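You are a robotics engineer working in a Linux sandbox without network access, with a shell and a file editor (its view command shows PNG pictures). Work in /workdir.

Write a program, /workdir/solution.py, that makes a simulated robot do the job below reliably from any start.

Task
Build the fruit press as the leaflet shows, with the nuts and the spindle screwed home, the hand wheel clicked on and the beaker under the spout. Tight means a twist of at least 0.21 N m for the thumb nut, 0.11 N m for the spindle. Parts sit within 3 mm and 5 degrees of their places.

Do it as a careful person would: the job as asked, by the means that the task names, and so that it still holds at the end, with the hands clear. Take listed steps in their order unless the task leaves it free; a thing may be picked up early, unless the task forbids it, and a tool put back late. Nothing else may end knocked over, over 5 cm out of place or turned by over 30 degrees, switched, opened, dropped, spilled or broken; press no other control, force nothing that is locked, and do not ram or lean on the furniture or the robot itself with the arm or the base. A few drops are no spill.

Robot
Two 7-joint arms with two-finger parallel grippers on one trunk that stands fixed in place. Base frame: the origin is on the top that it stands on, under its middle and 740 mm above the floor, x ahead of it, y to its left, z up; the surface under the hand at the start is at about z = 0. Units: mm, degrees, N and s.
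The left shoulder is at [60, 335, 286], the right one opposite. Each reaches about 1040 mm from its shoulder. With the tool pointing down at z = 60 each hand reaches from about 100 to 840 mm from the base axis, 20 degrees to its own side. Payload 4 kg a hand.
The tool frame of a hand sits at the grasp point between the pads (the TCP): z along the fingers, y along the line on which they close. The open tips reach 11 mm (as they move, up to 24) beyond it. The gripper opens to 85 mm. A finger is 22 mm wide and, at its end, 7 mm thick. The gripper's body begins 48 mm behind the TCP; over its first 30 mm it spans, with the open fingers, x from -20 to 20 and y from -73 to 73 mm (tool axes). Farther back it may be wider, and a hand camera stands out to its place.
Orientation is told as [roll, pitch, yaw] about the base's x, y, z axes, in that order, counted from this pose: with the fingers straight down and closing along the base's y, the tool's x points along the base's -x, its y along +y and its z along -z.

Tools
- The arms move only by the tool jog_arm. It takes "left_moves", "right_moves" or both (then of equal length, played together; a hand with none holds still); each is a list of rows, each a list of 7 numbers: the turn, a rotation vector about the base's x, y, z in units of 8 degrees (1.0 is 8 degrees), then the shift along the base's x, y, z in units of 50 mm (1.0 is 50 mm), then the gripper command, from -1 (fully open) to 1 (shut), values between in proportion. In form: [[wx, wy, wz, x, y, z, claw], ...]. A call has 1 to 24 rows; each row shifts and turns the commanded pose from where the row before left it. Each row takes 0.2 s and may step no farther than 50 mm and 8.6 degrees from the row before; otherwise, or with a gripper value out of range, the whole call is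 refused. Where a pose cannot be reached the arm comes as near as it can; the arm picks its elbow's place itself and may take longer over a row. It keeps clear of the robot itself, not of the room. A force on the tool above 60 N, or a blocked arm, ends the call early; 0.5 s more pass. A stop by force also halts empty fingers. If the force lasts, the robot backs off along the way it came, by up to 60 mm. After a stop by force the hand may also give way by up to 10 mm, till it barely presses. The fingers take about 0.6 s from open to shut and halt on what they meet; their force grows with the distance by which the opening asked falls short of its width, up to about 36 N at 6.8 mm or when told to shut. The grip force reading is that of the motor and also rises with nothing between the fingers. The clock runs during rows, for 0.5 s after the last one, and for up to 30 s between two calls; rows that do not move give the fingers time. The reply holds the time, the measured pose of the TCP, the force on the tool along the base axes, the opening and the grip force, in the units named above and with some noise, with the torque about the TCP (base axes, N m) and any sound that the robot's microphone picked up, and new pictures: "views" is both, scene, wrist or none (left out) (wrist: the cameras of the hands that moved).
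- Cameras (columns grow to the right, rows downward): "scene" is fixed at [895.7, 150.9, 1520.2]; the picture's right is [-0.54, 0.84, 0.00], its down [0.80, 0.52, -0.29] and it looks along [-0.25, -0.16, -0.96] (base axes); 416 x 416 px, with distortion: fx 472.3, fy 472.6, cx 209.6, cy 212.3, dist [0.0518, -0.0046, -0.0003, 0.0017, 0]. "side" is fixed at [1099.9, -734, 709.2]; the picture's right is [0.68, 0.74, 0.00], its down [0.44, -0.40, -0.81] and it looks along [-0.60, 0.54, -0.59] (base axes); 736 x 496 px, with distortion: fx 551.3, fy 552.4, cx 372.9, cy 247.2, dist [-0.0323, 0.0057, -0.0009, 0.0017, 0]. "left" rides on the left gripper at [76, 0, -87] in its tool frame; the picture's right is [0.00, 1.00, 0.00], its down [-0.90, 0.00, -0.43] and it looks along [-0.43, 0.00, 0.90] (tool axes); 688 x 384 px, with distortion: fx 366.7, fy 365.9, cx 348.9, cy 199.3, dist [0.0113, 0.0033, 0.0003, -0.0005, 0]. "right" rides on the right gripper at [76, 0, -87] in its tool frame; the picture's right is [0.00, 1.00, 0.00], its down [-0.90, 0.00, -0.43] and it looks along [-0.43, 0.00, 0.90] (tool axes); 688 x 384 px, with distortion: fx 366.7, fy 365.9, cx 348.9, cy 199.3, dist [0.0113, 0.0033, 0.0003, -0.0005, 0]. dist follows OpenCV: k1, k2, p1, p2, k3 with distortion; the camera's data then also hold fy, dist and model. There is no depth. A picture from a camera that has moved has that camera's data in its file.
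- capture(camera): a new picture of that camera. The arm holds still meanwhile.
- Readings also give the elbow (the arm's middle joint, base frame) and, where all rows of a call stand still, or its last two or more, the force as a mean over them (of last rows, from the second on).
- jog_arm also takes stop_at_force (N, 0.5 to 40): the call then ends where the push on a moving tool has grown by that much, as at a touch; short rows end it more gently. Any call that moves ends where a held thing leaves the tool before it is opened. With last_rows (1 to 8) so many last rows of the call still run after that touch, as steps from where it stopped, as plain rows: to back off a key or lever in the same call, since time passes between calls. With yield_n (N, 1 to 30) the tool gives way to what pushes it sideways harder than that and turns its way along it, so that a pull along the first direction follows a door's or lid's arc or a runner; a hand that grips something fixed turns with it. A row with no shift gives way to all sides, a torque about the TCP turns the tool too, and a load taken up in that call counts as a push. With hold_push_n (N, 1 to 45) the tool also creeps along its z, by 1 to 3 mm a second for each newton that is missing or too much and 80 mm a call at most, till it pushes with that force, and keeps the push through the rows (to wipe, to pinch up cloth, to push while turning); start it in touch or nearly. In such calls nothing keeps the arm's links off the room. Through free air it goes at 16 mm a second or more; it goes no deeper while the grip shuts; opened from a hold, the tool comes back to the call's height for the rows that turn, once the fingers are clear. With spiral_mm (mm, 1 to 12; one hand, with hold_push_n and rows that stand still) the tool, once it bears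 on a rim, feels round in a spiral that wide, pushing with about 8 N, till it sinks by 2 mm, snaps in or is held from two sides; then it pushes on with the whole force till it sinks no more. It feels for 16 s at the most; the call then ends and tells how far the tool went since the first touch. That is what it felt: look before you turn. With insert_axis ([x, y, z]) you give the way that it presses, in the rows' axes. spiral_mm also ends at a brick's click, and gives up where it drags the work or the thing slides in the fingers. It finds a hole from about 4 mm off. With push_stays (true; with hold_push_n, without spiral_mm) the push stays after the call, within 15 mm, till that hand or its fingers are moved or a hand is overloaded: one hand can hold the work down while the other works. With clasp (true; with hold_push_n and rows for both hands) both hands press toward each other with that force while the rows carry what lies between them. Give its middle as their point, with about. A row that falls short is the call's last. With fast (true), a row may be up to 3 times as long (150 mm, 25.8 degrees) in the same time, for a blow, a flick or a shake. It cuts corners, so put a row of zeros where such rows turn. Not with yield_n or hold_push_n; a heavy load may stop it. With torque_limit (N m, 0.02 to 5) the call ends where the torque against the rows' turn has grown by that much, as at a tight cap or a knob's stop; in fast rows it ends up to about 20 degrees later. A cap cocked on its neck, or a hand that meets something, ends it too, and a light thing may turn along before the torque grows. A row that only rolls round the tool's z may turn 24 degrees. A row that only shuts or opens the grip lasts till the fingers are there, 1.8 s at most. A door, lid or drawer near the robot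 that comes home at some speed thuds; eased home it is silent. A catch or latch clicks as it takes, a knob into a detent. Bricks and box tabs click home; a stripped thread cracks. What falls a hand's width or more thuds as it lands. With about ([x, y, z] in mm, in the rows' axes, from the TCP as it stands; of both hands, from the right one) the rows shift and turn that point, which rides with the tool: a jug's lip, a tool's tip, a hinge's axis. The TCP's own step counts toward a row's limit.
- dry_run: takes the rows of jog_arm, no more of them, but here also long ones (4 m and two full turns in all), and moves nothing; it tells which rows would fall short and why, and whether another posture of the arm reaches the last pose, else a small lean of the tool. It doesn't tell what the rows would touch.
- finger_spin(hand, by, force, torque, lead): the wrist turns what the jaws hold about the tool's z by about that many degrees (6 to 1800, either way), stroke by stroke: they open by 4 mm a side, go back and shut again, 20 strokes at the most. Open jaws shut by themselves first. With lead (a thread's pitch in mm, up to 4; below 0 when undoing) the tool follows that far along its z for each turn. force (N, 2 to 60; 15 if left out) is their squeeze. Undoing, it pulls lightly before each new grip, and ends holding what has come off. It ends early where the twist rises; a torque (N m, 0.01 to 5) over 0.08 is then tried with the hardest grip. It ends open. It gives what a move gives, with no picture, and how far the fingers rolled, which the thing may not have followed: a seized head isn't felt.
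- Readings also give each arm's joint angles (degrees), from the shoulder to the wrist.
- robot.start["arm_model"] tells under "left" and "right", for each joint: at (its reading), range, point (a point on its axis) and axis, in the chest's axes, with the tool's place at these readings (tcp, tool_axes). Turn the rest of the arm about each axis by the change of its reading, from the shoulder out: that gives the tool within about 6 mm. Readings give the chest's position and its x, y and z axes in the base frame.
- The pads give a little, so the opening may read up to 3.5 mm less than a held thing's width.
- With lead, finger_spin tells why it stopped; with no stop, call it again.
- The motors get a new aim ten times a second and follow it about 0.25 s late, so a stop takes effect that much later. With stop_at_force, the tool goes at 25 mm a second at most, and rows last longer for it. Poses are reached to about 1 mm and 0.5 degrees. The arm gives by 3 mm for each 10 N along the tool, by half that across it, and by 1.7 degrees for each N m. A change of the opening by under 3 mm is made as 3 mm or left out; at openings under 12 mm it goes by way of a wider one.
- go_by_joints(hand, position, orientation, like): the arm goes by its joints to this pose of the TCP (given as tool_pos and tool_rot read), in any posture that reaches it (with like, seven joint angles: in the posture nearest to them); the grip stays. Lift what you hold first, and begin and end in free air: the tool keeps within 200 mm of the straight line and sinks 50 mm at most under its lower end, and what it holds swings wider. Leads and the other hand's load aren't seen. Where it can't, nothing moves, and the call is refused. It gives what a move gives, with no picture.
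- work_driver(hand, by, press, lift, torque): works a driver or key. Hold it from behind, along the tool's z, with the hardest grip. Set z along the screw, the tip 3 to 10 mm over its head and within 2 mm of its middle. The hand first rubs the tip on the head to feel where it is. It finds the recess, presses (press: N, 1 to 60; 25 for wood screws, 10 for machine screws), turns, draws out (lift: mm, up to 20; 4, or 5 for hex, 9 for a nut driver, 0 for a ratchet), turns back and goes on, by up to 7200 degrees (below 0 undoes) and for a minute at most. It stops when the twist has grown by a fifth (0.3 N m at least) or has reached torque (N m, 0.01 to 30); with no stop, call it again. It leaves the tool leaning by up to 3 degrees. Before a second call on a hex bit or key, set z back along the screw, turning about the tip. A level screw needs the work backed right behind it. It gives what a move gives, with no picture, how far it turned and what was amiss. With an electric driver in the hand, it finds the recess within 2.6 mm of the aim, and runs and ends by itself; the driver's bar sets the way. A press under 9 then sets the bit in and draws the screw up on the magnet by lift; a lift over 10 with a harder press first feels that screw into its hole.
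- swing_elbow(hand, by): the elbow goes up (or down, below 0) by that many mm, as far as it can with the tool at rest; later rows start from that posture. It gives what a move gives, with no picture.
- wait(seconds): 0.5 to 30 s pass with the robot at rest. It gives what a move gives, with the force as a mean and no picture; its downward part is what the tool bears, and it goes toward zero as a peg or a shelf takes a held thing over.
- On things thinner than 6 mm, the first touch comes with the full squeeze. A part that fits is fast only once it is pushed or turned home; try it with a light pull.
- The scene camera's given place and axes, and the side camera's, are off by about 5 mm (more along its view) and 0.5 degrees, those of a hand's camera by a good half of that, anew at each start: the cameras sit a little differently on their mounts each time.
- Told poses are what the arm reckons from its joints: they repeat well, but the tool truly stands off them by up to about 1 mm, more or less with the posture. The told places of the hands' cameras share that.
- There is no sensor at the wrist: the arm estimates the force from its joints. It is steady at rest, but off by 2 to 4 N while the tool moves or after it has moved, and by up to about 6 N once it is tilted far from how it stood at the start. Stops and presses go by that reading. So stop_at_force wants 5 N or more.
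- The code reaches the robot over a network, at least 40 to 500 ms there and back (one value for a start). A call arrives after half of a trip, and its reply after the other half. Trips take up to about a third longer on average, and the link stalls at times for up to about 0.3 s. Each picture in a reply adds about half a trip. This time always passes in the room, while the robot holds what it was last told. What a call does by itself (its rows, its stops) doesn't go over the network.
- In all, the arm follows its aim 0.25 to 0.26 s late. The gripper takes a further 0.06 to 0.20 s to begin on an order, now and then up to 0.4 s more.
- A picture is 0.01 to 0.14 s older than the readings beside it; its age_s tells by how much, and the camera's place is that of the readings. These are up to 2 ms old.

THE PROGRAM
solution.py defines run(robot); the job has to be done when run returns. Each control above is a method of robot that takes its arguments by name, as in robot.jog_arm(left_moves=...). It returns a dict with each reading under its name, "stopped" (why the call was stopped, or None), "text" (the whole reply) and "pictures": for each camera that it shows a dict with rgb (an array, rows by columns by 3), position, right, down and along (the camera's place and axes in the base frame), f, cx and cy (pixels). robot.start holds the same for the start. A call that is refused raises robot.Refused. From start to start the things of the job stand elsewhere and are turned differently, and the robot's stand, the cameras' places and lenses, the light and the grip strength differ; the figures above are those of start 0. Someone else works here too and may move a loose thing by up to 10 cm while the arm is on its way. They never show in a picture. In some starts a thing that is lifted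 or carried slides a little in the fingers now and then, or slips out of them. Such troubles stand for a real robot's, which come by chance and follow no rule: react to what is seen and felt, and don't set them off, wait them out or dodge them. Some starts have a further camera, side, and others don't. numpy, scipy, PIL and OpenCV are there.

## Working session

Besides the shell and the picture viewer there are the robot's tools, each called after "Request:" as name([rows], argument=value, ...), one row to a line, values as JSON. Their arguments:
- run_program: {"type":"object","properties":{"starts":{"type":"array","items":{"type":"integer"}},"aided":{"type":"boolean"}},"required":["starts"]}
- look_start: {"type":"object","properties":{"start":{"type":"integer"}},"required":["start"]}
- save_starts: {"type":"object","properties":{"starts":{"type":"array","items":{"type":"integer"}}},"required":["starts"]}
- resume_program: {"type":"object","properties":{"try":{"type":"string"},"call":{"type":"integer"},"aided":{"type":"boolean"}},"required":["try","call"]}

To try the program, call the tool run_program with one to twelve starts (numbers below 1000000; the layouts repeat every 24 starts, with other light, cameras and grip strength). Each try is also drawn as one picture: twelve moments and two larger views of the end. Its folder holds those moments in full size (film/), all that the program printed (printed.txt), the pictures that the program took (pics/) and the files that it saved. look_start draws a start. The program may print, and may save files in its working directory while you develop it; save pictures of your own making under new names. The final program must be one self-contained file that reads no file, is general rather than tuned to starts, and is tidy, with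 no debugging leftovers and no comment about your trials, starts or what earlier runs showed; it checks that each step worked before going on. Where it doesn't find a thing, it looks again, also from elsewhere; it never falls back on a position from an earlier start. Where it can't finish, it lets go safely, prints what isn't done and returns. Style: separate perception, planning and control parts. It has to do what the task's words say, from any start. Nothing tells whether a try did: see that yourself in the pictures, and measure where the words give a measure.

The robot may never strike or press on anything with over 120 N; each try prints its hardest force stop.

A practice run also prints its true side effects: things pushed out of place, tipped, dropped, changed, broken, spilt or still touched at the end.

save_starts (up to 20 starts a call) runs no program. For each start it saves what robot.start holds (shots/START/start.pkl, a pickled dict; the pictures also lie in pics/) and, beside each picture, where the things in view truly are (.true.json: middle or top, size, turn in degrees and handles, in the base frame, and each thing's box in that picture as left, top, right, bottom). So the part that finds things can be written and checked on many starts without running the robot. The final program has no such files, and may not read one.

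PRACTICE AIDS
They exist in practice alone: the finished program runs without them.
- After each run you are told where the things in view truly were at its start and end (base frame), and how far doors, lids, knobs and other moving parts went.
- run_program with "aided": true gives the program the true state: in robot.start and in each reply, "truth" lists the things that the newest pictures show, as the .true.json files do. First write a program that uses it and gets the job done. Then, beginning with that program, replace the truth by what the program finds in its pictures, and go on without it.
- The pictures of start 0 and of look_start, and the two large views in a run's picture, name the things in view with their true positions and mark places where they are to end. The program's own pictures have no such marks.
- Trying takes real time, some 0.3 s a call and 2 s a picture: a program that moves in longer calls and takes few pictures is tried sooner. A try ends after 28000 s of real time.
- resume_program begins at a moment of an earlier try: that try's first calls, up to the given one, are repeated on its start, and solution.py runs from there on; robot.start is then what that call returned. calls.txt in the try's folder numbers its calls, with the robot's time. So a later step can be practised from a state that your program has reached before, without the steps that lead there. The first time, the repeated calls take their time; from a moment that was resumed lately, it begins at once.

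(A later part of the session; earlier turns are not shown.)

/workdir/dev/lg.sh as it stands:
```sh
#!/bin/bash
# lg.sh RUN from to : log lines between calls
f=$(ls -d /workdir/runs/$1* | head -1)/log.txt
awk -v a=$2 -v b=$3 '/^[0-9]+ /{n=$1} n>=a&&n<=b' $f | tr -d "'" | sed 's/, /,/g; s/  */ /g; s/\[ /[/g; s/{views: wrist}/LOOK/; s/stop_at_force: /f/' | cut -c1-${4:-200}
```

Request:
run_program(starts=[84,85,86,87,88,89,90,91,92,94,95,96])

```text
start 84: the program ran to its end; ended at 1451 s after 356 calls; force stops 0; side effects: none; picture: runs/018_start84/film.png
truly, at the start (base frame, mm): fruit press base middle [545.0, 257.0, 123.0], turned 91.0 degrees; stave middle [707.0, -128.0, 57.0], turned -96.0 degrees; stave middle [713.0, -77.0, 57.0], turned -96.0 degrees; stave middle [718.0, -25.0, 57.0], turned -96.0 degrees; stave middle [723.0, 27.0, 57.0], turned -96.0 degrees; stave middle [652.0, -123.0, 57.0], turned -96.0 degrees; stave middle [657.0, -71.0, 57.0], turned -96.0 degrees; stave middle [662.0, -19.0, 57.0], turned -96.0 degrees; stave middle [667.0, 32.0, 57.0], turned -96.0 degrees; black hoop middle [486.0, 477.0, 8.0], turned 95.0 degrees; brass hoop middle [499.0, 33.0, 8.0], turned 80.0 degrees; plunger middle [558.0, -159.0, 51.0], turned 58.0 degrees; cross beam middle [733.0, 557.0, 10.0], turned 91.0 degrees; juice beaker middle [737.0, 279.0, 24.0], turned 115.0 degrees; thumb nut middle [634.0, 411.0, 12.0], turned 95.0 degrees; thumb nut middle [608.0, 518.0, 12.0], turned 81.0 degrees
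truly, at the end (base frame, mm): fruit press base middle [545.0, 257.0, 123.0], turned 91.0 degrees; stave middle [517.0, 206.0, 127.0], turned -179.0 degrees; stave middle [514.0, 308.0, 127.0], turned 1.0 degrees; stave middle [566.0, 258.0, 127.0], turned -89.0 degrees; stave middle [550.0, 293.0, 127.0], turned -44.0 degrees; stave middle [464.0, 255.0, 127.0], turned 91.0 degrees; stave middle [552.0, 222.0, 127.0], turned -134.0 degrees; stave middle [479.0, 291.0, 127.0], turned 46.0 degrees; stave middle [480.0, 220.0, 127.0], turned 137.0 degrees; black hoop middle [515.0, 256.0, 118.0], turned 91.0 degrees; brass hoop middle [515.0, 256.0, 162.0], turned 91.0 degrees; plunger middle [516.0, 256.0, 141.0], turned 88.0 degrees; cross beam middle [516.0, 257.0, 225.0], turned -89.0 degrees; juice beaker middle [621.0, 258.0, 36.0], turned 26.0 degrees; thumb nut middle [518.0, 154.0, 247.0], turned 20.0 degrees; thumb nut middle [513.0, 358.0, 247.0], turned 33.0 degrees
219 Trying again, as the left arm was stopped: stopped in row 13 (left hand): the held thing left the tool; the commanded pose is now 
356 The press is built.
built 17 calls 356 real 3017 cpu 218

start 85: the program ran to its end; ended at 1427 s after 348 calls; force stops 0; side effects: none; picture: runs/018_start85/film.png
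truly, at the start (base frame, mm): fruit press base middle [532.0, 249.0, 123.0], turned 93.0 degrees; stave middle [733.0, -117.0, 57.0], turned -78.0 degrees; stave middle [722.0, -66.0, 57.0], turned -78.0 degrees; stave middle [711.0, -15.0, 57.0], turned -78.0 degrees; stave middle [699.0, 36.0, 57.0], turned -78.0 degrees; stave middle [678.0, -129.0, 57.0], turned -78.0 degrees; stave middle [667.0, -78.0, 57.0], turned -78.0 degrees; stave middle [656.0, -27.0, 57.0], turned -78.0 degrees; stave middle [645.0, 24.0, 57.0], turned -78.0 degrees; black hoop middle [470.0, 501.0, 8.0], turned 83.0 degrees; brass hoop middle [481.0, 22.0, 8.0], turned 86.0 degrees; plunger middle [551.0, -115.0, 51.0], turned 78.0 degrees; cross beam middle [739.0, 587.0, 10.0], turned 93.0 degrees; juice beaker middle [724.0, 294.0, 24.0], turned 90.0 degrees; thumb nut middle [628.0, 436.0, 12.0], turned 67.0 degrees; thumb nut middle [658.0, 511.0, 12.0], turned 120.0 degrees
truly, at the end (base frame, mm): fruit press base middle [532.0, 249.0, 123.0], turned 93.0 degrees; stave middle [506.0, 196.0, 127.0], turned -176.0 degrees; stave middle [500.0, 298.0, 127.0], turned 4.0 degrees; stave middle [452.0, 244.0, 127.0], turned 93.0 degrees; stave middle [541.0, 213.0, 127.0], turned -132.0 degrees; stave middle [554.0, 250.0, 127.0], turned -87.0 degrees; stave middle [537.0, 285.0, 127.0], turned -42.0 degrees; stave middle [465.0, 281.0, 127.0], turned 48.0 degrees; stave middle [469.0, 209.0, 127.0], turned 138.0 degrees; black hoop middle [502.0, 247.0, 118.0], turned 93.0 degrees; brass hoop middle [504.0, 247.0, 162.0], turned 93.0 degrees; plunger middle [504.0, 247.0, 141.0], turned 95.0 degrees; cross beam middle [503.0, 247.0, 225.0], turned -87.0 degrees; juice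 beaker middle [608.0, 254.0, 36.0], turned -176.0 degrees; thumb nut middle [497.0, 349.0, 247.0], turned 31.0 degrees; thumb nut middle [509.0, 145.0, 247.0], turned 53.0 degrees
200 Trying again, as the plunger is not where it should be.
348 The press is built.
built 17 calls 348 real 2829 cpu 210

start 86: the program ran to its end; ended at 1372 s after 335 calls; force stops 0; side effects: none; picture: runs/018_start86/film.png
truly, at the start (base frame, mm): fruit press base middle [496.0, 248.0, 123.0], turned 96.0 degrees; stave middle [723.0, -146.0, 57.0], turned -90.0 degrees; stave middle [723.0, -94.0, 57.0], turned -90.0 degrees; stave middle [724.0, -42.0, 57.0], turned -90.0 degrees; stave middle [724.0, 10.0, 57.0], turned -90.0 degrees; stave middle [667.0, -146.0, 57.0], turned -90.0 degrees; stave middle [667.0, -94.0, 57.0], turned -90.0 degrees; stave middle [668.0, -42.0, 57.0], turned -90.0 degrees; stave middle [668.0, 10.0, 57.0], turned -90.0 degrees; black hoop middle [495.0, 497.0, 8.0], turned 102.0 degrees; brass hoop middle [514.0, 18.0, 8.0], turned 80.0 degrees; plunger middle [518.0, -123.0, 51.0], turned 65.0 degrees; cross beam middle [750.0, 524.0, 10.0], turned 90.0 degrees; juice beaker middle [685.0, 233.0, 24.0], turned 113.0 degrees; thumb nut middle [657.0, 366.0, 12.0], turned 82.0 degrees; thumb nut middle [647.0, 453.0, 12.0], turned 126.0 degrees
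truly, at the end (base frame, mm): fruit press base middle [496.0, 248.0, 123.0], turned 96.0 degrees; stave middle [473.0, 195.0, 127.0], turned -174.0 degrees; stave middle [462.0, 296.0, 127.0], turned 6.0 degrees; stave middle [417.0, 239.0, 127.0], turned 97.0 degrees; stave middle [507.0, 213.0, 127.0], turned -129.0 degrees; stave middle [518.0, 250.0, 127.0], turned -84.0 degrees; stave middle [499.0, 285.0, 127.0], turned -39.0 degrees; stave middle [427.0, 277.0, 127.0], turned 51.0 degrees; stave middle [436.0, 205.0, 127.0], turned 142.0 degrees; black hoop middle [467.0, 245.0, 118.0], turned 96.0 degrees; brass hoop middle [468.0, 245.0, 162.0], turned 96.0 degrees; plunger middle [467.0, 244.0, 141.0], turned 100.0 degrees; cross beam middle [467.0, 245.0, 225.0], turned -84.0 degrees; juice beaker middle [572.0, 256.0, 36.0], turned -168.0 degrees; thumb nut middle [456.0, 347.0, 247.0], turned 61.0 degrees; thumb nut middle [478.0, 144.0, 247.0], turned 62.0 degrees
335 The press is built.
built 17 calls 335 real 2817 cpu 189

start 87: the program ran to its end; ended at 1393 s after 334 calls; force stops 0; side effects: none; picture: runs/018_start87/film.png
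truly, at the start (base frame, mm): fruit press base middle [564.0, 253.0, 123.0], turned 90.0 degrees; stave middle [737.0, -80.0, 57.0], turned -85.0 degrees; stave middle [732.0, -28.0, 57.0], turned -85.0 degrees; stave middle [727.0, 24.0, 57.0], turned -85.0 degrees; stave middle [723.0, 75.0, 57.0], turned -85.0 degrees; stave middle [681.0, -85.0, 57.0], turned -85.0 degrees; stave middle [676.0, -33.0, 57.0], turned -85.0 degrees; stave middle [672.0, 19.0, 57.0], turned -85.0 degrees; stave middle [667.0, 70.0, 57.0], turned -85.0 degrees; black hoop middle [467.0, 499.0, 8.0], turned 87.0 degrees; brass hoop middle [514.0, 38.0, 8.0], turned 98.0 degrees; plunger middle [489.0, -113.0, 51.0], turned 87.0 degrees; cross beam middle [729.0, 521.0, 10.0], turned 98.0 degrees; juice beaker middle [738.0, 353.0, 24.0], turned 72.0 degrees; thumb nut middle [628.0, 421.0, 12.0], turned 118.0 degrees; thumb nut middle [612.0, 481.0, 12.0], turned 113.0 degrees
truly, at the end (base frame, mm): fruit press base middle [564.0, 253.0, 123.0], turned 90.0 degrees; stave middle [534.0, 201.0, 127.0], turned -180.0 degrees; stave middle [534.0, 303.0, 127.0], turned 0.0 degrees; stave middle [483.0, 252.0, 127.0], turned 90.0 degrees; stave middle [570.0, 217.0, 127.0], turned -134.0 degrees; stave middle [585.0, 253.0, 127.0], turned -90.0 degrees; stave middle [570.0, 288.0, 127.0], turned -45.0 degrees; stave middle [498.0, 288.0, 127.0], turned 45.0 degrees; stave middle [498.0, 216.0, 127.0], turned 136.0 degrees; black hoop middle [533.0, 252.0, 118.0], turned 90.0 degrees; brass hoop middle [534.0, 252.0, 162.0], turned 90.0 degrees; plunger middle [535.0, 252.0, 141.0], turned 117.0 degrees; cross beam middle [534.0, 252.0, 225.0], turned -90.0 degrees; juice beaker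 middle [640.0, 253.0, 36.0], turned -18.0 degrees; thumb nut middle [534.0, 151.0, 247.0], turned 60.0 degrees; thumb nut middle [534.0, 355.0, 247.0], turned 72.0 degrees
334 The press is built.
built 17 calls 334 real 2923 cpu 186

start 88: the program ran to its end; ended at 1430 s after 351 calls; force stops 0; side effects: none; picture: runs/018_start88/film.png
truly, at the start (base frame, mm): fruit press base middle [561.0, 258.0, 123.0], turned 100.0 degrees; stave middle [698.0, -122.0, 57.0], turned -101.0 degrees; stave middle [707.0, -71.0, 57.0], turned -101.0 degrees; stave middle [717.0, -20.0, 57.0], turned -101.0 degrees; stave middle [726.0, 32.0, 57.0], turned -101.0 degrees; stave middle [642.0, -111.0, 57.0], turned -101.0 degrees; stave middle [652.0, -60.0, 57.0], turned -101.0 degrees; stave middle [662.0, -9.0, 57.0], turned -101.0 degrees; stave middle [671.0, 42.0, 57.0], turned -101.0 degrees; black hoop middle [475.0, 499.0, 8.0], turned 84.0 degrees; brass hoop middle [512.0, 33.0, 8.0], turned 100.0 degrees; plunger middle [554.0, -153.0, 51.0], turned 99.0 degrees; cross beam middle [749.0, 511.0, 10.0], turned 84.0 degrees; juice beaker middle [738.0, 306.0, 24.0], turned 114.0 degrees; thumb nut middle [604.0, 451.0, 12.0], turned 55.0 degrees; thumb nut middle [669.0, 491.0, 12.0], turned 83.0 degrees
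truly, at the end (base frame, mm): fruit press base middle [561.0, 258.0, 123.0], turned 100.0 degrees; stave middle [541.0, 203.0, 127.0], turned -170.0 degrees; stave middle [523.0, 304.0, 127.0], turned 10.0 degrees; stave middle [582.0, 262.0, 127.0], turned -80.0 degrees; stave middle [503.0, 212.0, 127.0], turned 145.0 degrees; stave middle [482.0, 244.0, 127.0], turned 100.0 degrees; stave middle [561.0, 295.0, 127.0], turned -35.0 degrees; stave middle [573.0, 224.0, 127.0], turned -125.0 degrees; stave middle [490.0, 282.0, 127.0], turned 55.0 degrees; black hoop middle [532.0, 254.0, 118.0], turned 100.0 degrees; brass hoop middle [532.0, 254.0, 162.0], turned 100.0 degrees; plunger middle [532.0, 254.0, 141.0], turned 140.0 degrees; cross beam middle [532.0, 254.0, 225.0], turned -80.0 degrees; juice beaker middle [635.0, 271.0, 36.0], turned 65.0 degrees; thumb nut middle [514.0, 354.0, 247.0], turned 6.0 degrees; thumb nut middle [550.0, 153.0, 247.0], turned 19.0 degrees
351 The press is built.
built 17 calls 351 real 2860 cpu 199

start 89: the program ran to its end; ended at 1534 s after 389 calls; force stops 0; side effects: none; picture: runs/018_start89/film.png
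truly, at the start (base frame, mm): fruit press base middle [555.0, 248.0, 123.0], turned 84.0 degrees; stave middle [743.0, -137.0, 57.0], turned -74.0 degrees; stave middle [729.0, -87.0, 57.0], turned -74.0 degrees; stave middle [714.0, -37.0, 57.0], turned -74.0 degrees; stave middle [700.0, 12.0, 57.0], turned -74.0 degrees; stave middle [689.0, -153.0, 57.0], turned -74.0 degrees; stave middle [675.0, -103.0, 57.0], turned -74.0 degrees; stave middle [661.0, -53.0, 57.0], turned -74.0 degrees; stave middle [646.0, -3.0, 57.0], turned -74.0 degrees; black hoop middle [437.0, 500.0, 8.0], turned 96.0 degrees; brass hoop middle [514.0, 35.0, 8.0], turned 96.0 degrees; plunger middle [551.0, -100.0, 51.0], turned 75.0 degrees; cross beam middle [726.0, 555.0, 10.0], turned 81.0 degrees; juice beaker middle [741.0, 236.0, 24.0], turned 116.0 degrees; thumb nut middle [610.0, 466.0, 12.0], turned 70.0 degrees; thumb nut middle [560.0, 521.0, 12.0], turned 69.0 degrees
truly, at the end (base frame, mm): fruit press base middle [555.0, 248.0, 123.0], turned 84.0 degrees; stave middle [487.0, 219.0, 127.0], turned 129.0 degrees; stave middle [532.0, 301.0, 127.0], turned -6.0 degrees; stave middle [476.0, 256.0, 127.0], turned 84.0 degrees; stave middle [566.0, 283.0, 127.0], turned -51.0 degrees; stave middle [521.0, 200.0, 127.0], turned 174.0 degrees; stave middle [577.0, 245.0, 127.0], turned -96.0 degrees; stave middle [558.0, 211.0, 127.0], turned -140.0 degrees; stave middle [494.0, 290.0, 127.0], turned 39.0 degrees; black hoop middle [527.0, 250.0, 118.0], turned 84.0 degrees; brass hoop middle [527.0, 250.0, 162.0], turned 84.0 degrees; plunger middle [526.0, 251.0, 141.0], turned 114.0 degrees; cross beam middle [527.0, 251.0, 225.0], turned -96.0 degrees; juice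 beaker middle [631.0, 240.0, 36.0], turned -150.0 degrees; thumb nut middle [516.0, 149.0, 247.0], turned 10.0 degrees; thumb nut middle [536.0, 352.0, 247.0], turned 39.0 degrees
295 Trying again, as the left arm was stopped: stopped in row 14 (left hand): the held thing left the tool; the commanded pose is now 
389 The press is built.
built 17 calls 389 real 3218 cpu 216

start 90: the program ran to its end; ended at 1461 s after 346 calls; force stops 0; side effects: none; picture: runs/018_start90/film.png
truly, at the start (base frame, mm): fruit press base middle [521.0, 264.0, 123.0], turned 91.0 degrees; stave middle [738.0, -12.0, 57.0], turned -98.0 degrees; stave middle [745.0, 40.0, 57.0], turned -98.0 degrees; stave middle [752.0, 91.0, 57.0], turned -98.0 degrees; stave middle [760.0, 143.0, 57.0], turned -98.0 degrees; stave middle [682.0, -4.0, 57.0], turned -98.0 degrees; stave middle [690.0, 48.0, 57.0], turned -98.0 degrees; stave middle [697.0, 99.0, 57.0], turned -98.0 degrees; stave middle [704.0, 151.0, 57.0], turned -98.0 degrees; black hoop middle [492.0, 501.0, 8.0], turned 78.0 degrees; brass hoop middle [523.0, 39.0, 8.0], turned 89.0 degrees; plunger middle [656.0, -114.0, 51.0], turned 75.0 degrees; cross beam middle [743.0, 541.0, 10.0], turned 85.0 degrees; juice beaker middle [731.0, 243.0, 24.0], turned 117.0 degrees; thumb nut middle [678.0, 409.0, 12.0], turned 82.0 degrees; thumb nut middle [627.0, 510.0, 12.0], turned 104.0 degrees
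truly, at the end (base frame, mm): fruit press base middle [521.0, 264.0, 123.0], turned 91.0 degrees; stave middle [493.0, 213.0, 127.0], turned -179.0 degrees; stave middle [491.0, 315.0, 127.0], turned 1.0 degrees; stave middle [543.0, 265.0, 127.0], turned -90.0 degrees; stave middle [457.0, 227.0, 127.0], turned 136.0 degrees; stave middle [441.0, 263.0, 127.0], turned 90.0 degrees; stave middle [527.0, 301.0, 127.0], turned -45.0 degrees; stave middle [529.0, 228.0, 127.0], turned -134.0 degrees; stave middle [455.0, 299.0, 127.0], turned 46.0 degrees; black hoop middle [492.0, 264.0, 118.0], turned 92.0 degrees; brass hoop middle [492.0, 264.0, 162.0], turned 91.0 degrees; plunger middle [492.0, 264.0, 141.0], turned 45.0 degrees; cross beam middle [492.0, 263.0, 225.0], turned -89.0 degrees; juice beaker middle [598.0, 265.0, 36.0], turned -138.0 degrees; thumb nut middle [493.0, 162.0, 247.0], turned 24.0 degrees; thumb nut middle [490.0, 366.0, 247.0], turned 64.0 degrees
346 The press is built.
built 17 calls 346 real 3017 cpu 198

start 91: the program ran to its end; ended at 1664 s after 387 calls; force stops 0; side effects: none; picture: runs/018_start91/film.png
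truly, at the start (base frame, mm): fruit press base middle [561.0, 251.0, 123.0], turned 83.0 degrees; stave middle [756.0, -121.0, 57.0], turned -80.0 degrees; stave middle [747.0, -70.0, 57.0], turned -80.0 degrees; stave middle [738.0, -19.0, 57.0], turned -80.0 degrees; stave middle [728.0, 32.0, 57.0], turned -80.0 degrees; stave middle [701.0, -131.0, 57.0], turned -80.0 degrees; stave middle [691.0, -80.0, 57.0], turned -80.0 degrees; stave middle [682.0, -29.0, 57.0], turned -80.0 degrees; stave middle [673.0, 23.0, 57.0], turned -80.0 degrees; black hoop middle [493.0, 487.0, 8.0], turned 94.0 degrees; brass hoop middle [480.0, 25.0, 8.0], turned 105.0 degrees; plunger middle [497.0, -142.0, 51.0], turned 68.0 degrees; cross beam middle [736.0, 588.0, 10.0], turned 79.0 degrees; juice beaker middle [731.0, 268.0, 24.0], turned 80.0 degrees; thumb nut middle [733.0, 421.0, 12.0], turned 109.0 degrees; thumb nut middle [647.0, 418.0, 12.0], turned 84.0 degrees
truly, at the end (base frame, mm): fruit press base middle [561.0, 251.0, 123.0], turned 83.0 degrees; stave middle [526.0, 204.0, 127.0], turned 173.0 degrees; stave middle [538.0, 306.0, 127.0], turned -7.0 degrees; stave middle [481.0, 261.0, 127.0], turned 83.0 degrees; stave middle [563.0, 215.0, 127.0], turned -142.0 degrees; stave middle [582.0, 249.0, 127.0], turned -97.0 degrees; stave middle [572.0, 286.0, 127.0], turned -52.0 degrees; stave middle [500.0, 295.0, 127.0], turned 38.0 degrees; stave middle [492.0, 224.0, 127.0], turned 128.0 degrees; black hoop middle [532.0, 255.0, 118.0], turned 83.0 degrees; brass hoop middle [532.0, 255.0, 162.0], turned 83.0 degrees; plunger middle [533.0, 255.0, 141.0], turned 110.0 degrees; cross beam middle [532.0, 255.0, 225.0], turned -97.0 degrees; juice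 beaker middle [637.0, 242.0, 36.0], turned -11.0 degrees; thumb nut middle [520.0, 154.0, 247.0], turned 62.0 degrees; thumb nut middle [544.0, 356.0, 247.0], turned 52.0 degrees
223 Trying again, as the beam is not where it should be.
249 Trying again, as the left arm was stopped: stopped in row 7 (left hand): the held thing left the tool; the commanded pose is now t
387 The press is built.
built 17 calls 387 real 3157 cpu 269

start 92: the program ran to its end; ended at 1388 s after 331 calls; force stops 0; side effects: none; picture: runs/018_start92/film.png
truly, at the start (base frame, mm): fruit press base middle [557.0, 230.0, 123.0], turned 90.0 degrees; stave middle [734.0, -91.0, 57.0], turned -91.0 degrees; stave middle [735.0, -39.0, 57.0], turned -91.0 degrees; stave middle [736.0, 13.0, 57.0], turned -91.0 degrees; stave middle [737.0, 65.0, 57.0], turned -91.0 degrees; stave middle [678.0, -90.0, 57.0], turned -91.0 degrees; stave middle [679.0, -38.0, 57.0], turned -91.0 degrees; stave middle [680.0, 14.0, 57.0], turned -91.0 degrees; stave middle [681.0, 66.0, 57.0], turned -91.0 degrees; black hoop middle [466.0, 451.0, 8.0], turned 97.0 degrees; brass hoop middle [560.0, 19.0, 8.0], turned 91.0 degrees; plunger middle [580.0, -137.0, 51.0], turned 103.0 degrees; cross beam middle [747.0, 582.0, 10.0], turned 90.0 degrees; juice beaker middle [726.0, 317.0, 24.0], turned 111.0 degrees; thumb nut middle [667.0, 420.0, 12.0], turned 65.0 degrees; thumb nut middle [600.0, 450.0, 12.0], turned 124.0 degrees
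truly, at the end (base frame, mm): fruit press base middle [557.0, 230.0, 123.0], turned 90.0 degrees; stave middle [528.0, 179.0, 127.0], turned 180.0 degrees; stave middle [528.0, 281.0, 127.0], turned 0.0 degrees; stave middle [477.0, 230.0, 127.0], turned 90.0 degrees; stave middle [564.0, 266.0, 127.0], turned -45.0 degrees; stave middle [579.0, 230.0, 127.0], turned -90.0 degrees; stave middle [564.0, 194.0, 127.0], turned -135.0 degrees; stave middle [492.0, 266.0, 127.0], turned 44.0 degrees; stave middle [492.0, 194.0, 127.0], turned 135.0 degrees; black hoop middle [528.0, 229.0, 118.0], turned 90.0 degrees; brass hoop middle [528.0, 230.0, 162.0], turned 90.0 degrees; plunger middle [529.0, 230.0, 141.0], turned 133.0 degrees; cross beam middle [528.0, 230.0, 225.0], turned 90.0 degrees; juice beaker middle [634.0, 229.0, 36.0], turned -159.0 degrees; thumb nut middle [528.0, 128.0, 247.0], turned -5.0 degrees; thumb nut middle [528.0, 332.0, 247.0], turned 83.0 degrees
331 The press is built.
built 17 calls 331 real 2881 cpu 189

start 94: the program ran to its end; ended at 1502 s after 349 calls; force stops 0; side effects: none; picture: runs/018_start94/film.png
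truly, at the start (base frame, mm): fruit press base middle [564.0, 255.0, 123.0], turned 95.0 degrees; stave middle [699.0, -141.0, 57.0], turned -101.0 degrees; stave middle [710.0, -90.0, 57.0], turned -101.0 degrees; stave middle [720.0, -39.0, 57.0], turned -101.0 degrees; stave middle [730.0, 12.0, 57.0], turned -101.0 degrees; stave middle [644.0, -130.0, 57.0], turned -101.0 degrees; stave middle [655.0, -79.0, 57.0], turned -101.0 degrees; stave middle [665.0, -28.0, 57.0], turned -101.0 degrees; stave middle [675.0, 23.0, 57.0], turned -101.0 degrees; black hoop middle [507.0, 485.0, 8.0], turned 91.0 degrees; brass hoop middle [510.0, 17.0, 8.0], turned 89.0 degrees; plunger middle [475.0, -139.0, 51.0], turned 91.0 degrees; cross beam middle [750.0, 571.0, 10.0], turned 97.0 degrees; juice beaker middle [755.0, 331.0, 24.0], turned 81.0 degrees; thumb nut middle [708.0, 418.0, 12.0], turned 85.0 degrees; thumb nut middle [663.0, 514.0, 12.0], turned 61.0 degrees
truly, at the end (base frame, mm): fruit press base middle [564.0, 255.0, 123.0], turned 95.0 degrees; stave middle [539.0, 201.0, 127.0], turned -175.0 degrees; stave middle [530.0, 303.0, 127.0], turned 5.0 degrees; stave middle [585.0, 256.0, 127.0], turned -85.0 degrees; stave middle [502.0, 213.0, 127.0], turned 140.0 degrees; stave middle [484.0, 248.0, 127.0], turned 95.0 degrees; stave middle [567.0, 291.0, 127.0], turned -40.0 degrees; stave middle [574.0, 219.0, 127.0], turned -129.0 degrees; stave middle [495.0, 285.0, 127.0], turned 50.0 degrees; black hoop middle [534.0, 252.0, 118.0], turned 95.0 degrees; brass hoop middle [534.0, 252.0, 162.0], turned 96.0 degrees; plunger middle [535.0, 251.0, 141.0], turned 126.0 degrees; cross beam middle [534.0, 253.0, 225.0], turned 95.0 degrees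; juice beaker middle [640.0, 262.0, 36.0], turned -19.0 degrees; thumb nut middle [543.0, 150.0, 247.0], turned 27.0 degrees; thumb nut middle [525.0, 354.0, 247.0], turned 18.0 degrees
349 The press is built.
built 17 calls 349 real 2992 cpu 203

start 95: the program ran to its end; ended at 1473 s after 355 calls; force stops 0; side effects: none; picture: runs/018_start95/film.png
truly, at the start (base frame, mm): fruit press base middle [575.0, 263.0, 123.0], turned 87.0 degrees; stave middle [697.0, -132.0, 57.0], turned -99.0 degrees; stave middle [705.0, -81.0, 57.0], turned -99.0 degrees; stave middle [714.0, -30.0, 57.0], turned -99.0 degrees; stave middle [722.0, 22.0, 57.0], turned -99.0 degrees; stave middle [642.0, -123.0, 57.0], turned -99.0 degrees; stave middle [650.0, -72.0, 57.0], turned -99.0 degrees; stave middle [659.0, -20.0, 57.0], turned -99.0 degrees; stave middle [667.0, 31.0, 57.0], turned -99.0 degrees; black hoop middle [522.0, 471.0, 8.0], turned 87.0 degrees; brass hoop middle [525.0, 30.0, 8.0], turned 90.0 degrees; plunger middle [512.0, -129.0, 51.0], turned 92.0 degrees; cross beam middle [728.0, 528.0, 10.0], turned 80.0 degrees; juice beaker middle [739.0, 312.0, 24.0], turned 79.0 degrees; thumb nut middle [643.0, 439.0, 12.0], turned 81.0 degrees; thumb nut middle [640.0, 516.0, 12.0], turned 101.0 degrees
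truly, at the end (base frame, mm): fruit press base middle [575.0, 263.0, 123.0], turned 87.0 degrees; stave middle [543.0, 214.0, 127.0], turned 177.0 degrees; stave middle [548.0, 316.0, 127.0], turned -3.0 degrees; stave middle [596.0, 262.0, 127.0], turned -93.0 degrees; stave middle [508.0, 231.0, 127.0], turned 132.0 degrees; stave middle [495.0, 268.0, 127.0], turned 87.0 degrees; stave middle [583.0, 300.0, 127.0], turned -48.0 degrees; stave middle [580.0, 227.0, 127.0], turned -137.0 degrees; stave middle [511.0, 303.0, 127.0], turned 42.0 degrees; black hoop middle [545.0, 265.0, 118.0], turned 87.0 degrees; brass hoop middle [545.0, 265.0, 162.0], turned 87.0 degrees; plunger middle [546.0, 265.0, 141.0], turned 135.0 degrees; cross beam middle [546.0, 265.0, 225.0], turned -93.0 degrees; juice beaker middle [651.0, 259.0, 36.0], turned 2.0 degrees; thumb nut middle [551.0, 367.0, 247.0], turned 36.0 degrees; thumb nut middle [540.0, 163.0, 247.0], turned 35.0 degrees
355 The press is built.
built 17 calls 355 real 2974 cpu 210

start 96: the program ran to its end; ended at 1553 s after 350 calls; force stops 0; side effects: none; picture: runs/018_start96/film.png
truly, at the start (base frame, mm): fruit press base middle [402.0, -80.0, 123.0], turned 133.0 degrees; stave middle [778.0, -250.0, 57.0], turned -40.0 degrees; stave middle [739.0, -216.0, 57.0], turned -40.0 degrees; stave middle [699.0, -183.0, 57.0], turned -40.0 degrees; stave middle [660.0, -149.0, 57.0], turned -40.0 degrees; stave middle [742.0, -293.0, 57.0], turned -40.0 degrees; stave middle [703.0, -259.0, 57.0], turned -40.0 degrees; stave middle [663.0, -225.0, 57.0], turned -40.0 degrees; stave middle [623.0, -192.0, 57.0], turned -40.0 degrees; black hoop middle [226.0, 31.0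, 8.0], turned 137.0 degrees; brass hoop middle [510.0, -269.0, 8.0], turned 140.0 degrees; plunger middle [577.0, -403.0, 51.0], turned 159.0 degrees; cross beam middle [270.0, 264.0, 10.0], turned 137.0 degrees; juice beaker middle [462.0, 70.0, 24.0], turned 139.0 degrees; thumb nut middle [384.0, 133.0, 12.0], turned 119.0 degrees; thumb nut middle [305.0, 128.0, 12.0], turned 123.0 degrees
truly, at the end (base frame, mm): fruit press base middle [403.0, -80.0, 123.0], turned 133.0 degrees; stave middle [416.0, -137.0, 127.0], turned -137.0 degrees; stave middle [346.0, -63.0, 127.0], turned 43.0 degrees; stave middle [345.0, -135.0, 127.0], turned 133.0 degrees; stave middle [432.0, -102.0, 127.0], turned -91.0 degrees; stave middle [418.0, -66.0, 127.0], turned -46.0 degrees; stave middle [383.0, -50.0, 127.0], turned -2.0 degrees; stave middle [330.0, -99.0, 127.0], turned 88.0 degrees; stave middle [380.0, -151.0, 127.0], turned 178.0 degrees; black hoop middle [381.0, -101.0, 118.0], turned 134.0 degrees; brass hoop middle [382.0, -100.0, 162.0], turned -46.0 degrees; plunger middle [382.0, -100.0, 141.0], turned -157.0 degrees; cross beam middle [382.0, -101.0, 225.0], turned -46.0 degrees; juice beaker middle [462.0, 70.0, 24.0], turned 139.0 degrees; thumb nut middle [451.0, -174.0, 247.0], turned 60.0 degrees; thumb nut middle [311.0, -26.0, 247.0], turned 79.0 degrees
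194 Trying again, as the brass hoop is not where it should be.
326 Trying again, as the right arm was stopped: stopped in row 20 (left hand): the arm was blocked (arm near the other arm); the comma
327 Trying again, as the right arm does not get to where it is sent.
328 Trying again, as the right arm does not get to where it is sent.
329 Trying again, as the right arm does not get to where it is sent.
330 Trying again, as the right arm does not get to where it is sent.
331 Trying again, as the right arm does not get to where it is sent.
332 Trying again, as the right arm does not get to where it is sent.
333 Trying again, as the right arm does not get to where it is sent.
334 Trying again, as the right arm does not get to where it is sent.
335 Trying again, as the right arm does not get to where it is sent.
349 Giving up, as the wheel could not be put in its place.
350 Not fitted: wheel, beaker.
built 15 calls 350 real 3206 cpu 231
```

```bash
cd /workdir/dev; ls; ls src runs; wc -l src/*; ./lg.sh 018_start96 305 345 260 | grep -av "fit#"
```

```text
base.py
build.py
e1.py
e2.py
e3.py
e4.py
e5.py
e6.py
e7.py
ed.py
ex1.py
ex2.py
ex3.py
ex4.py
ex5.py
ex6.py
ex7.py
ex8.py
ex9.py
fake.py
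hooks.py
kin0.py
lg.sh
lib.py
lx.sh
mc.py
meas.py
mont.py
sh.sh
src
src_v1
src_v2
src_v3
src_v4
t1.py
t10.py
t11.py
t12.py
t13.py
t14.py
t15.py
t16.py
t17.py
t18.py
t19.py
t2.py
t20.py
t21.py
t22.py
t23.py
t24.py
t25.py
t26.py
t27.py
t28.py
t29.py
t3.py
t30.py
t31.py
t4.py
t40.py
t41.py
t42.py
t43.py
t44.py
t45.py
t46.py
t47.py
t48.py
t49.py
t5.py
t50.py
t51.py
t51b.py
t52.py
t53.py
t54.py
t6.py
t60.py
t61.py
t62.py
t63.py
t64.py
t65.py
t7.py
t8.py
t9.py
src:
10_geometry.py
20_kit.py
30_perception.py
40_planning.py
50_control.py
60_job.py
   282 src/10_geometry.py
   228 src/20_kit.py
   765 src/30_perception.py
   524 src/40_planning.py
   209 src/50_control.py
   448 src/60_job.py
  2456 total
305 t1257 l jog1 LOOK p[88.9,97.9,121.5] r[0.0,-0.2,110.1] F[2.8,0.1,2.3] w40.5 J -39 -34 -93 138 -45 51 48
306 t1260 l jog10 {f9} p[89.2,98.0,75.5] r[-0.1,-0.2,110.1] F[2.1,-0.1,2.5] w40.5 J -49 -38 -105 141 -58 44 59
307 t1261 l jog1 p[89.2,97.9,75.8] r[0.0,-0.2,110.1] F[2.3,-0.1,3.0] w27.5 J -49 -38 -105 141 -58 44 59
## grip spindle 27.5
308 t1264 l jog11 {f20} p[89.3,98.1,130.6] r[0.0,-0.2,110.1] F[1.1,-0.3,-0.5] w27.5 J -37 -33 -90 137 -43 52 46
309 t1271 l jog24 p[202.3,20.9,358.2] r[0.1,0.2,119.3] F[-0.1,-0.4,1.7] w27.5 J -52 -26 -83 92 -26 91 30
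310 t1275 l jog15 p[382.8,-100.3,339.0] r[-0.2,0.2,133.6] F[0.7,-3.1,0.5] w27.5 J -101 -46 -105 56 -45 104 23
311 t1276 l jog1 LOOK p[382.8,-100.3,338.5] r[-0.2,0.2,133.6] F[-0.5,-2.9,0.4] w27.5 J -101 -46 -105 56 -46 104 23
312 t1280 l jog6 p[381.0,-100.8,311.3] r[-0.2,0.2,133.6] F[2.0,-0.5,-0.7] w27.5 J -99 -47 -104 61 -46 100 24
313 t1282 l jog7 {f9} p[381.1,-101.0,278.0] r[-0.1,0.6,133.6] F[1.6,-0.5,1.3] w27.5 J -97 -48 -104 66 -47 95 26
314 t1284 l jog5 {f7} p[381.1,-100.5,275.1] r[0.0,0.6,133.6] F[1.6,-2.0,0.3] w27.5 STOP5: force J -97 -48 -104 67 -47 95 27
## touched True 2.7
315 t1286 l jog5 {f13} p[381.0,-100.5,275.1] r[-0.2,0.6,133.6] F[2.1,-1.5,0.7] w27.5 STOP5: force J -97 -48 -104 67 -47 95 27
## pushed 2.7
316 t1321 l fin0 {by: 480,lead: np.float64(1.5),torque: 0.3} p[381.1,-100.4,272.8] r[-0.7,-0.9,13.2] F[2.8,0.7,1.8] w42.0 fingers rolled: 480.0 | strokes: 4 J -100 -43 -118 68 -37 88 141
317 t1322 l jog1 p[381.5,-100.1,269.5] r[0.2,-0.4,13.2] F[0.7,-0.6,3.9] w42.0 J -100 -44 -118 67 -37 89 141
318 t1395 l fin0 {by: 1800,lead: np.float64(1.5),torque: 0.3} p[380.9,-100.6,265.4] r[0.0,0.0,-7.0] F[2.1,0.7,1.0] w41.5 fingers rolled: 920.0 | strokes: 6 J -102 -42 -122 67 -35 88 160
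319 t1472 l fin0 {by: 1800,lead: np.float64(1.5),torque: 0.3} p[381.6,-100.6,260.7] r[-0.2,0.1,-172.2] F[1.3,-1.5,3.5] w42.0 the twist at the wrist rose to the torque asked for fingers rolled: 759.0 | strokes: 7 J -95 -58 -88 68 -61 104 -20
320 t1484 l fin0 {by: 40,lead: np.float64(1.5),torque: 0.4} p[382.4,-100.8,260.9] r[-0.2,-0.1,178.0] F[2.0,-0.1,1.1] w42.0 the twist at the wrist rose to the torque asked for fingers rolled: 2.0 | strokes: 2 J -96 -57 -89 67 -60 103 -11
321 t1486 l jog1 p[382.4,-100.8,260.9] r[-0.2,-0.1,178.0] F[2.0,0.1,0.9] w39.2 J -96 -57 -89 67 -60 103 -11
322 t1487 l jog5 p[382.0,-100.7,303.9] r[-0.2,-0.2,178.0] F[1.6,0.4,0.1] w39.2 J -98 -53 -92 61 -55 106 -15
323 t1490 l jog8 p[381.1,-100.3,333.2] r[0.1,-0.1,133.6] F[1.2,0.1,0.0] w39.2 J -100 -48 -99 56 -50 106 25
324 t1491 l jog1 LOOK p[380.9,-100.3,333.0] r[0.1,-0.2,133.7] F[1.2,0.3,0.1] w39.2 J -100 -48 -99 56 -50 106 25
## seated spindle True [0.1 -0.1 -0.1] [0.1 0.1 -0. ]
==== step 15 wheel TRANSFER at call 324 cpu 211
325 t1497 l jog18 p[390.0,585.4,379.5] r[0.0,-0.1,179.9] F[2.0,-1.1,1.6] w39.2 J -175 -29 -100 75 -29 98 68
## PLAN wheel right 0.62 57.5 0.0 base
326 t1502 r jog24 p[196.6,143.7,379.4] r[0.1,-0.3,-137.7] F[-0.5,1.2,1.7] w85.2 STOP20 (left hand): the arm was blocked (arm near the other arm) right hand out of reach,approached as far as the arm can: row 20 (row 20: the arm would meet the other arm; short b
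## Trying again,as the right arm was stopped: stopped in row 20 (left hand): the arm was blocked (arm near the other arm); the commanded pose is now the measured one.
==== step 15 wheel TRANSFER at call 326 cpu 213
## PLAN wheel right 0.62 57.5 0.0 base
327 t1504 r jog14 p[189.3,175.6,379.7] r[0.0,-0.3,-135.8] F[-0.7,0.4,0.6] w85.2 right hand out of reach,approached as far as the arm can: row 2 (row 2: the arm would meet the other arm; short by 5.0 mm and 0.0 degrees) | stops so far: 1 J 60 34 -35 52 19 99 -4
## Trying again,as the right arm does not get to where it is sent.
==== step 15 wheel TRANSFER at call 327 cpu 214
## PLAN wheel right 0.94 57.5 0.0 base
328 t1506 r jog10 p[188.8,176.4,378.9] r[-0.1,-0.2,-135.8] F[-0.4,-0.1,1.4] w85.2 right hand out of reach,approached as far as the arm can: row 1 (row 1: the arm would meet the other arm; short by 10.0 mm and 2.0 degrees) | stops so far: 1 J 60 34 -35 52 19 99
## Trying again,as the right arm does not get to where it is sent.
==== step 15 wheel TRANSFER at call 328 cpu 215
## PLAN wheel right 1.54 57.5 0.0 base
329 t1508 r jog20 p[188.7,176.5,377.9] r[-0.1,-0.2,-135.8] F[-0.2,0.0,1.8] w85.2 right hand out of reach,approached as far as the arm can: row 2 (row 2: the arm would meet the other arm; short by 4.0 mm and 5.0 degrees) | stops so far: 1 J 60 34 -35 52 18 99 -
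## Trying again,as the right arm does not get to where it is sent.
==== step 15 wheel TRANSFER at call 329 cpu 216
## PLAN wheel right 2.0 57.5 0.0 base
330 t1510 r jog24 p[188.7,176.5,377.8] r[-0.1,-0.2,-135.8] F[-0.2,0.0,1.8] w85.2 right hand out of reach,approached as far as the arm can: row 2 (row 2: the arm would meet the other arm; short by 2.0 mm and 5.0 degrees) | stops so far: 1 J 60 34 -35 52 18 99 -
## Trying again,as the right arm does not get to where it is sent.
==== step 15 wheel TRANSFER at call 330 cpu 217
## PLAN wheel right 2.37 57.5 0.0 base
331 t1514 r jog24 p[188.2,179.3,378.2] r[-0.1,-0.3,-121.8] F[-0.4,-0.5,2.5] w85.2 right hand out of reach,approached as far as the arm can: row 4 (row 4: the arm would meet the other arm; short by 2.0 mm and 8.0 degrees) | stops so far: 1 J 69 32 -15 52 8 98 -
## Trying again,as the right arm does not get to where it is sent.
==== step 15 wheel TRANSFER at call 331 cpu 217
## PLAN wheel right 2.54 57.5 0.0 base
332 t1516 r jog19 p[187.7,180.3,373.8] r[-0.2,-0.3,-123.9] F[0.4,1.8,2.5] w85.2 right hand out of reach,approached as far as the arm can: row 2 (row 2: the arm would meet the other arm; short by 11.0 mm and 5.0 degrees) | stops so far: 1 J 69 32 -15 52 8 97 -2
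## Trying again,as the right arm does not get to where it is sent.
==== step 15 wheel TRANSFER at call 332 cpu 218
## PLAN wheel right 3.62 57.5 0.0 base
333 t1518 r jog9 p[187.7,180.2,373.9] r[-0.2,-0.3,-123.8] F[0.3,1.9,2.5] w85.2 right hand out of reach,approached as far as the arm can: row 1 (row 1: the arm would meet the other arm; short by 13.0 mm and 0.0 degrees) | stops so far: 1 J 69 32 -15 52 8 97 -24
## Trying again,as the right arm does not get to where it is sent.
==== step 15 wheel TRANSFER at call 333 cpu 219
## PLAN wheel right 3.94 57.5 0.0 base
334 t1519 r jog11 p[187.7,180.2,373.9] r[-0.2,-0.3,-123.8] F[0.5,1.8,2.5] w85.2 right hand out of reach,approached as far as the arm can: row 1 (row 1: the arm would meet the other arm; short by 10.0 mm and 3.0 degrees) | stops so far: 1 J 69 32 -15 52 8 97 -2
## Trying again,as the right arm does not get to where it is sent.
==== step 15 wheel TRANSFER at call 334 cpu 220
## PLAN wheel right 4.54 57.5 0.0 base
335 t1521 r jog19 p[187.7,180.2,373.9] r[-0.2,-0.3,-123.8] F[0.4,2.0,2.5] w85.2 right hand out of reach,approached as far as the arm can: row 2 (row 2: the arm would meet the other arm; short by 4.0 mm and 5.0 degrees) | stops so far: 1 J 69 32 -15 52 8 97 -24
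## Trying again,as the right arm does not get to where it is sent.
==== step 15 wheel TRANSFER at call 335 cpu 220
## PLAN wheel right 5.0 57.5 0.0 base
336 t1523 r jog24 p[187.7,180.2,373.9] r[-0.2,-0.3,-123.8] F[0.5,1.7,2.4] w85.2 right hand out of reach,approached as far as the arm can: row 2 (row 2: the arm would meet the other arm; short by 2.0 mm and 5.0 degrees) | stops so far: 1 J 69 32 -15 52 8 97 -24
## Trying again,as the right arm does not get to where it is sent.
==== step 15 wheel TRANSFER at call 336 cpu 221
## PLAN wheel right 5.37 57.5 0.0 base
337 t1525 r jog24 p[187.7,180.2,373.9] r[-0.2,-0.3,-123.8] F[0.4,1.8,2.6] w85.2 right hand out of reach,approached as far as the arm can: row 2 (row 2: the arm would meet the other arm; short by 1.0 mm and 5.0 degrees) | stops so far: 1 J 69 32 -15 52 8 97 -24
## Trying again,as the right arm does not get to where it is sent.
==== step 15 wheel TRANSFER at call 337 cpu 222
## PLAN wheel right 5.54 57.5 0.0 base
338 t1527 r jog19 p[187.7,180.2,373.9] r[-0.2,-0.3,-123.8] F[0.5,1.8,2.5] w85.2 right hand out of reach,approached as far as the arm can: row 1 (row 1: the arm would meet the other arm; short by 5.0 mm and 3.0 degrees) | stops so far: 1 J 69 32 -15 52 8 97 -24
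## Trying again,as the right arm does not get to where it is sent.
==== step 15 wheel TRANSFER at call 338 cpu 223
## PLAN wheel right 6.62 57.5 0.0 base
339 t1529 r jog9 p[187.7,180.2,373.9] r[-0.2,-0.3,-123.8] F[0.4,1.8,2.6] w85.2 right hand out of reach,approached as far as the arm can: row 1 (row 1: the arm would meet the other arm; short by 13.0 mm and 0.0 degrees) | stops so far: 1 J 69 32 -15 52 8 97 -24
## Trying again,as the right arm does not get to where it is sent.
==== step 15 wheel TRANSFER at call 339 cpu 224
## PLAN wheel right 6.94 57.5 0.0 base
340 t1531 r jog11 p[187.7,180.2,373.9] r[-0.2,-0.3,-123.8] F[0.4,1.8,2.6] w85.2 right hand out of reach,approached as far as the arm can: row 1 (row 1: the arm would meet the other arm; short by 10.0 mm and 3.0 degrees) | stops so far: 1 J 69 32 -15 52 8 97 -2
## Trying again,as the right arm does not get to where it is sent.
==== step 15 wheel TRANSFER at call 340 cpu 225
## PLAN wheel right 7.54 57.5 0.0 base
341 t1533 r jog19 p[187.7,180.2,373.9] r[-0.2,-0.3,-123.8] F[0.4,1.8,2.6] w85.2 right hand out of reach,approached as far as the arm can: row 2 (row 2: the arm would meet the other arm; short by 4.0 mm and 5.0 degrees) | stops so far: 1 J 69 32 -15 52 8 97 -24
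## Trying again,as the right arm does not get to where it is sent.
==== step 15 wheel TRANSFER at call 341 cpu 225
## PLAN wheel right 8.0 57.5 0.0 base
342 t1535 r jog24 p[187.6,180.2,373.9] r[-0.2,-0.3,-123.8] F[0.6,1.8,2.4] w85.2 right hand out of reach,approached as far as the arm can: row 2 (row 2: the arm would meet the other arm; short by 2.0 mm and 5.0 degrees) | stops so far: 1 J 69 32 -15 52 8 97 -24
## Trying again,as the right arm does not get to where it is sent.
==== step 15 wheel TRANSFER at call 342 cpu 226
## PLAN wheel right 8.37 57.5 0.0 base
343 t1537 r jog24 p[187.7,180.2,373.9] r[-0.2,-0.3,-123.8] F[0.4,1.8,2.4] w85.2 right hand out of reach,approached as far as the arm can: row 2 (row 2: the arm would meet the other arm; short by 1.0 mm and 5.0 degrees) | stops so far: 1 J 69 32 -15 52 8 97 -24
## Trying again,as the right arm does not get to where it is sent.
==== step 15 wheel TRANSFER at call 343 cpu 227
## PLAN wheel right 8.54 57.5 0.0 base
344 t1538 r jog19 p[187.7,180.2,373.9] r[-0.2,-0.3,-123.8] F[0.5,1.8,2.4] w85.2 right hand out of reach,approached as far as the arm can: row 1 (row 1: the arm would meet the other arm; short by 5.0 mm and 3.0 degrees) | stops so far: 1 J 69 32 -15 52 8 97 -24
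## Trying again,as the right arm does not get to where it is sent.
==== step 15 wheel TRANSFER at call 344 cpu 228
## PLAN wheel right 9.62 57.5 0.0 base
345 t1540 r jog9 p[187.7,180.2,373.9] r[-0.2,-0.3,-123.8] F[0.4,1.7,2.5] w85.2 right hand out of reach,approached as far as the arm can: row 1 (row 1: the arm would meet the other arm; short by 13.0 mm and 0.0 degrees) | stops so far: 1 J 69 32 -15 52 8 97 -24
## Trying again,as the right arm does not get to where it is sent.
==== step 15 wheel TRANSFER at call 345 cpu 228
## PLAN wheel right 9.94 57.5 0.0 basels: cannot access 'runs': No such file or directory
```

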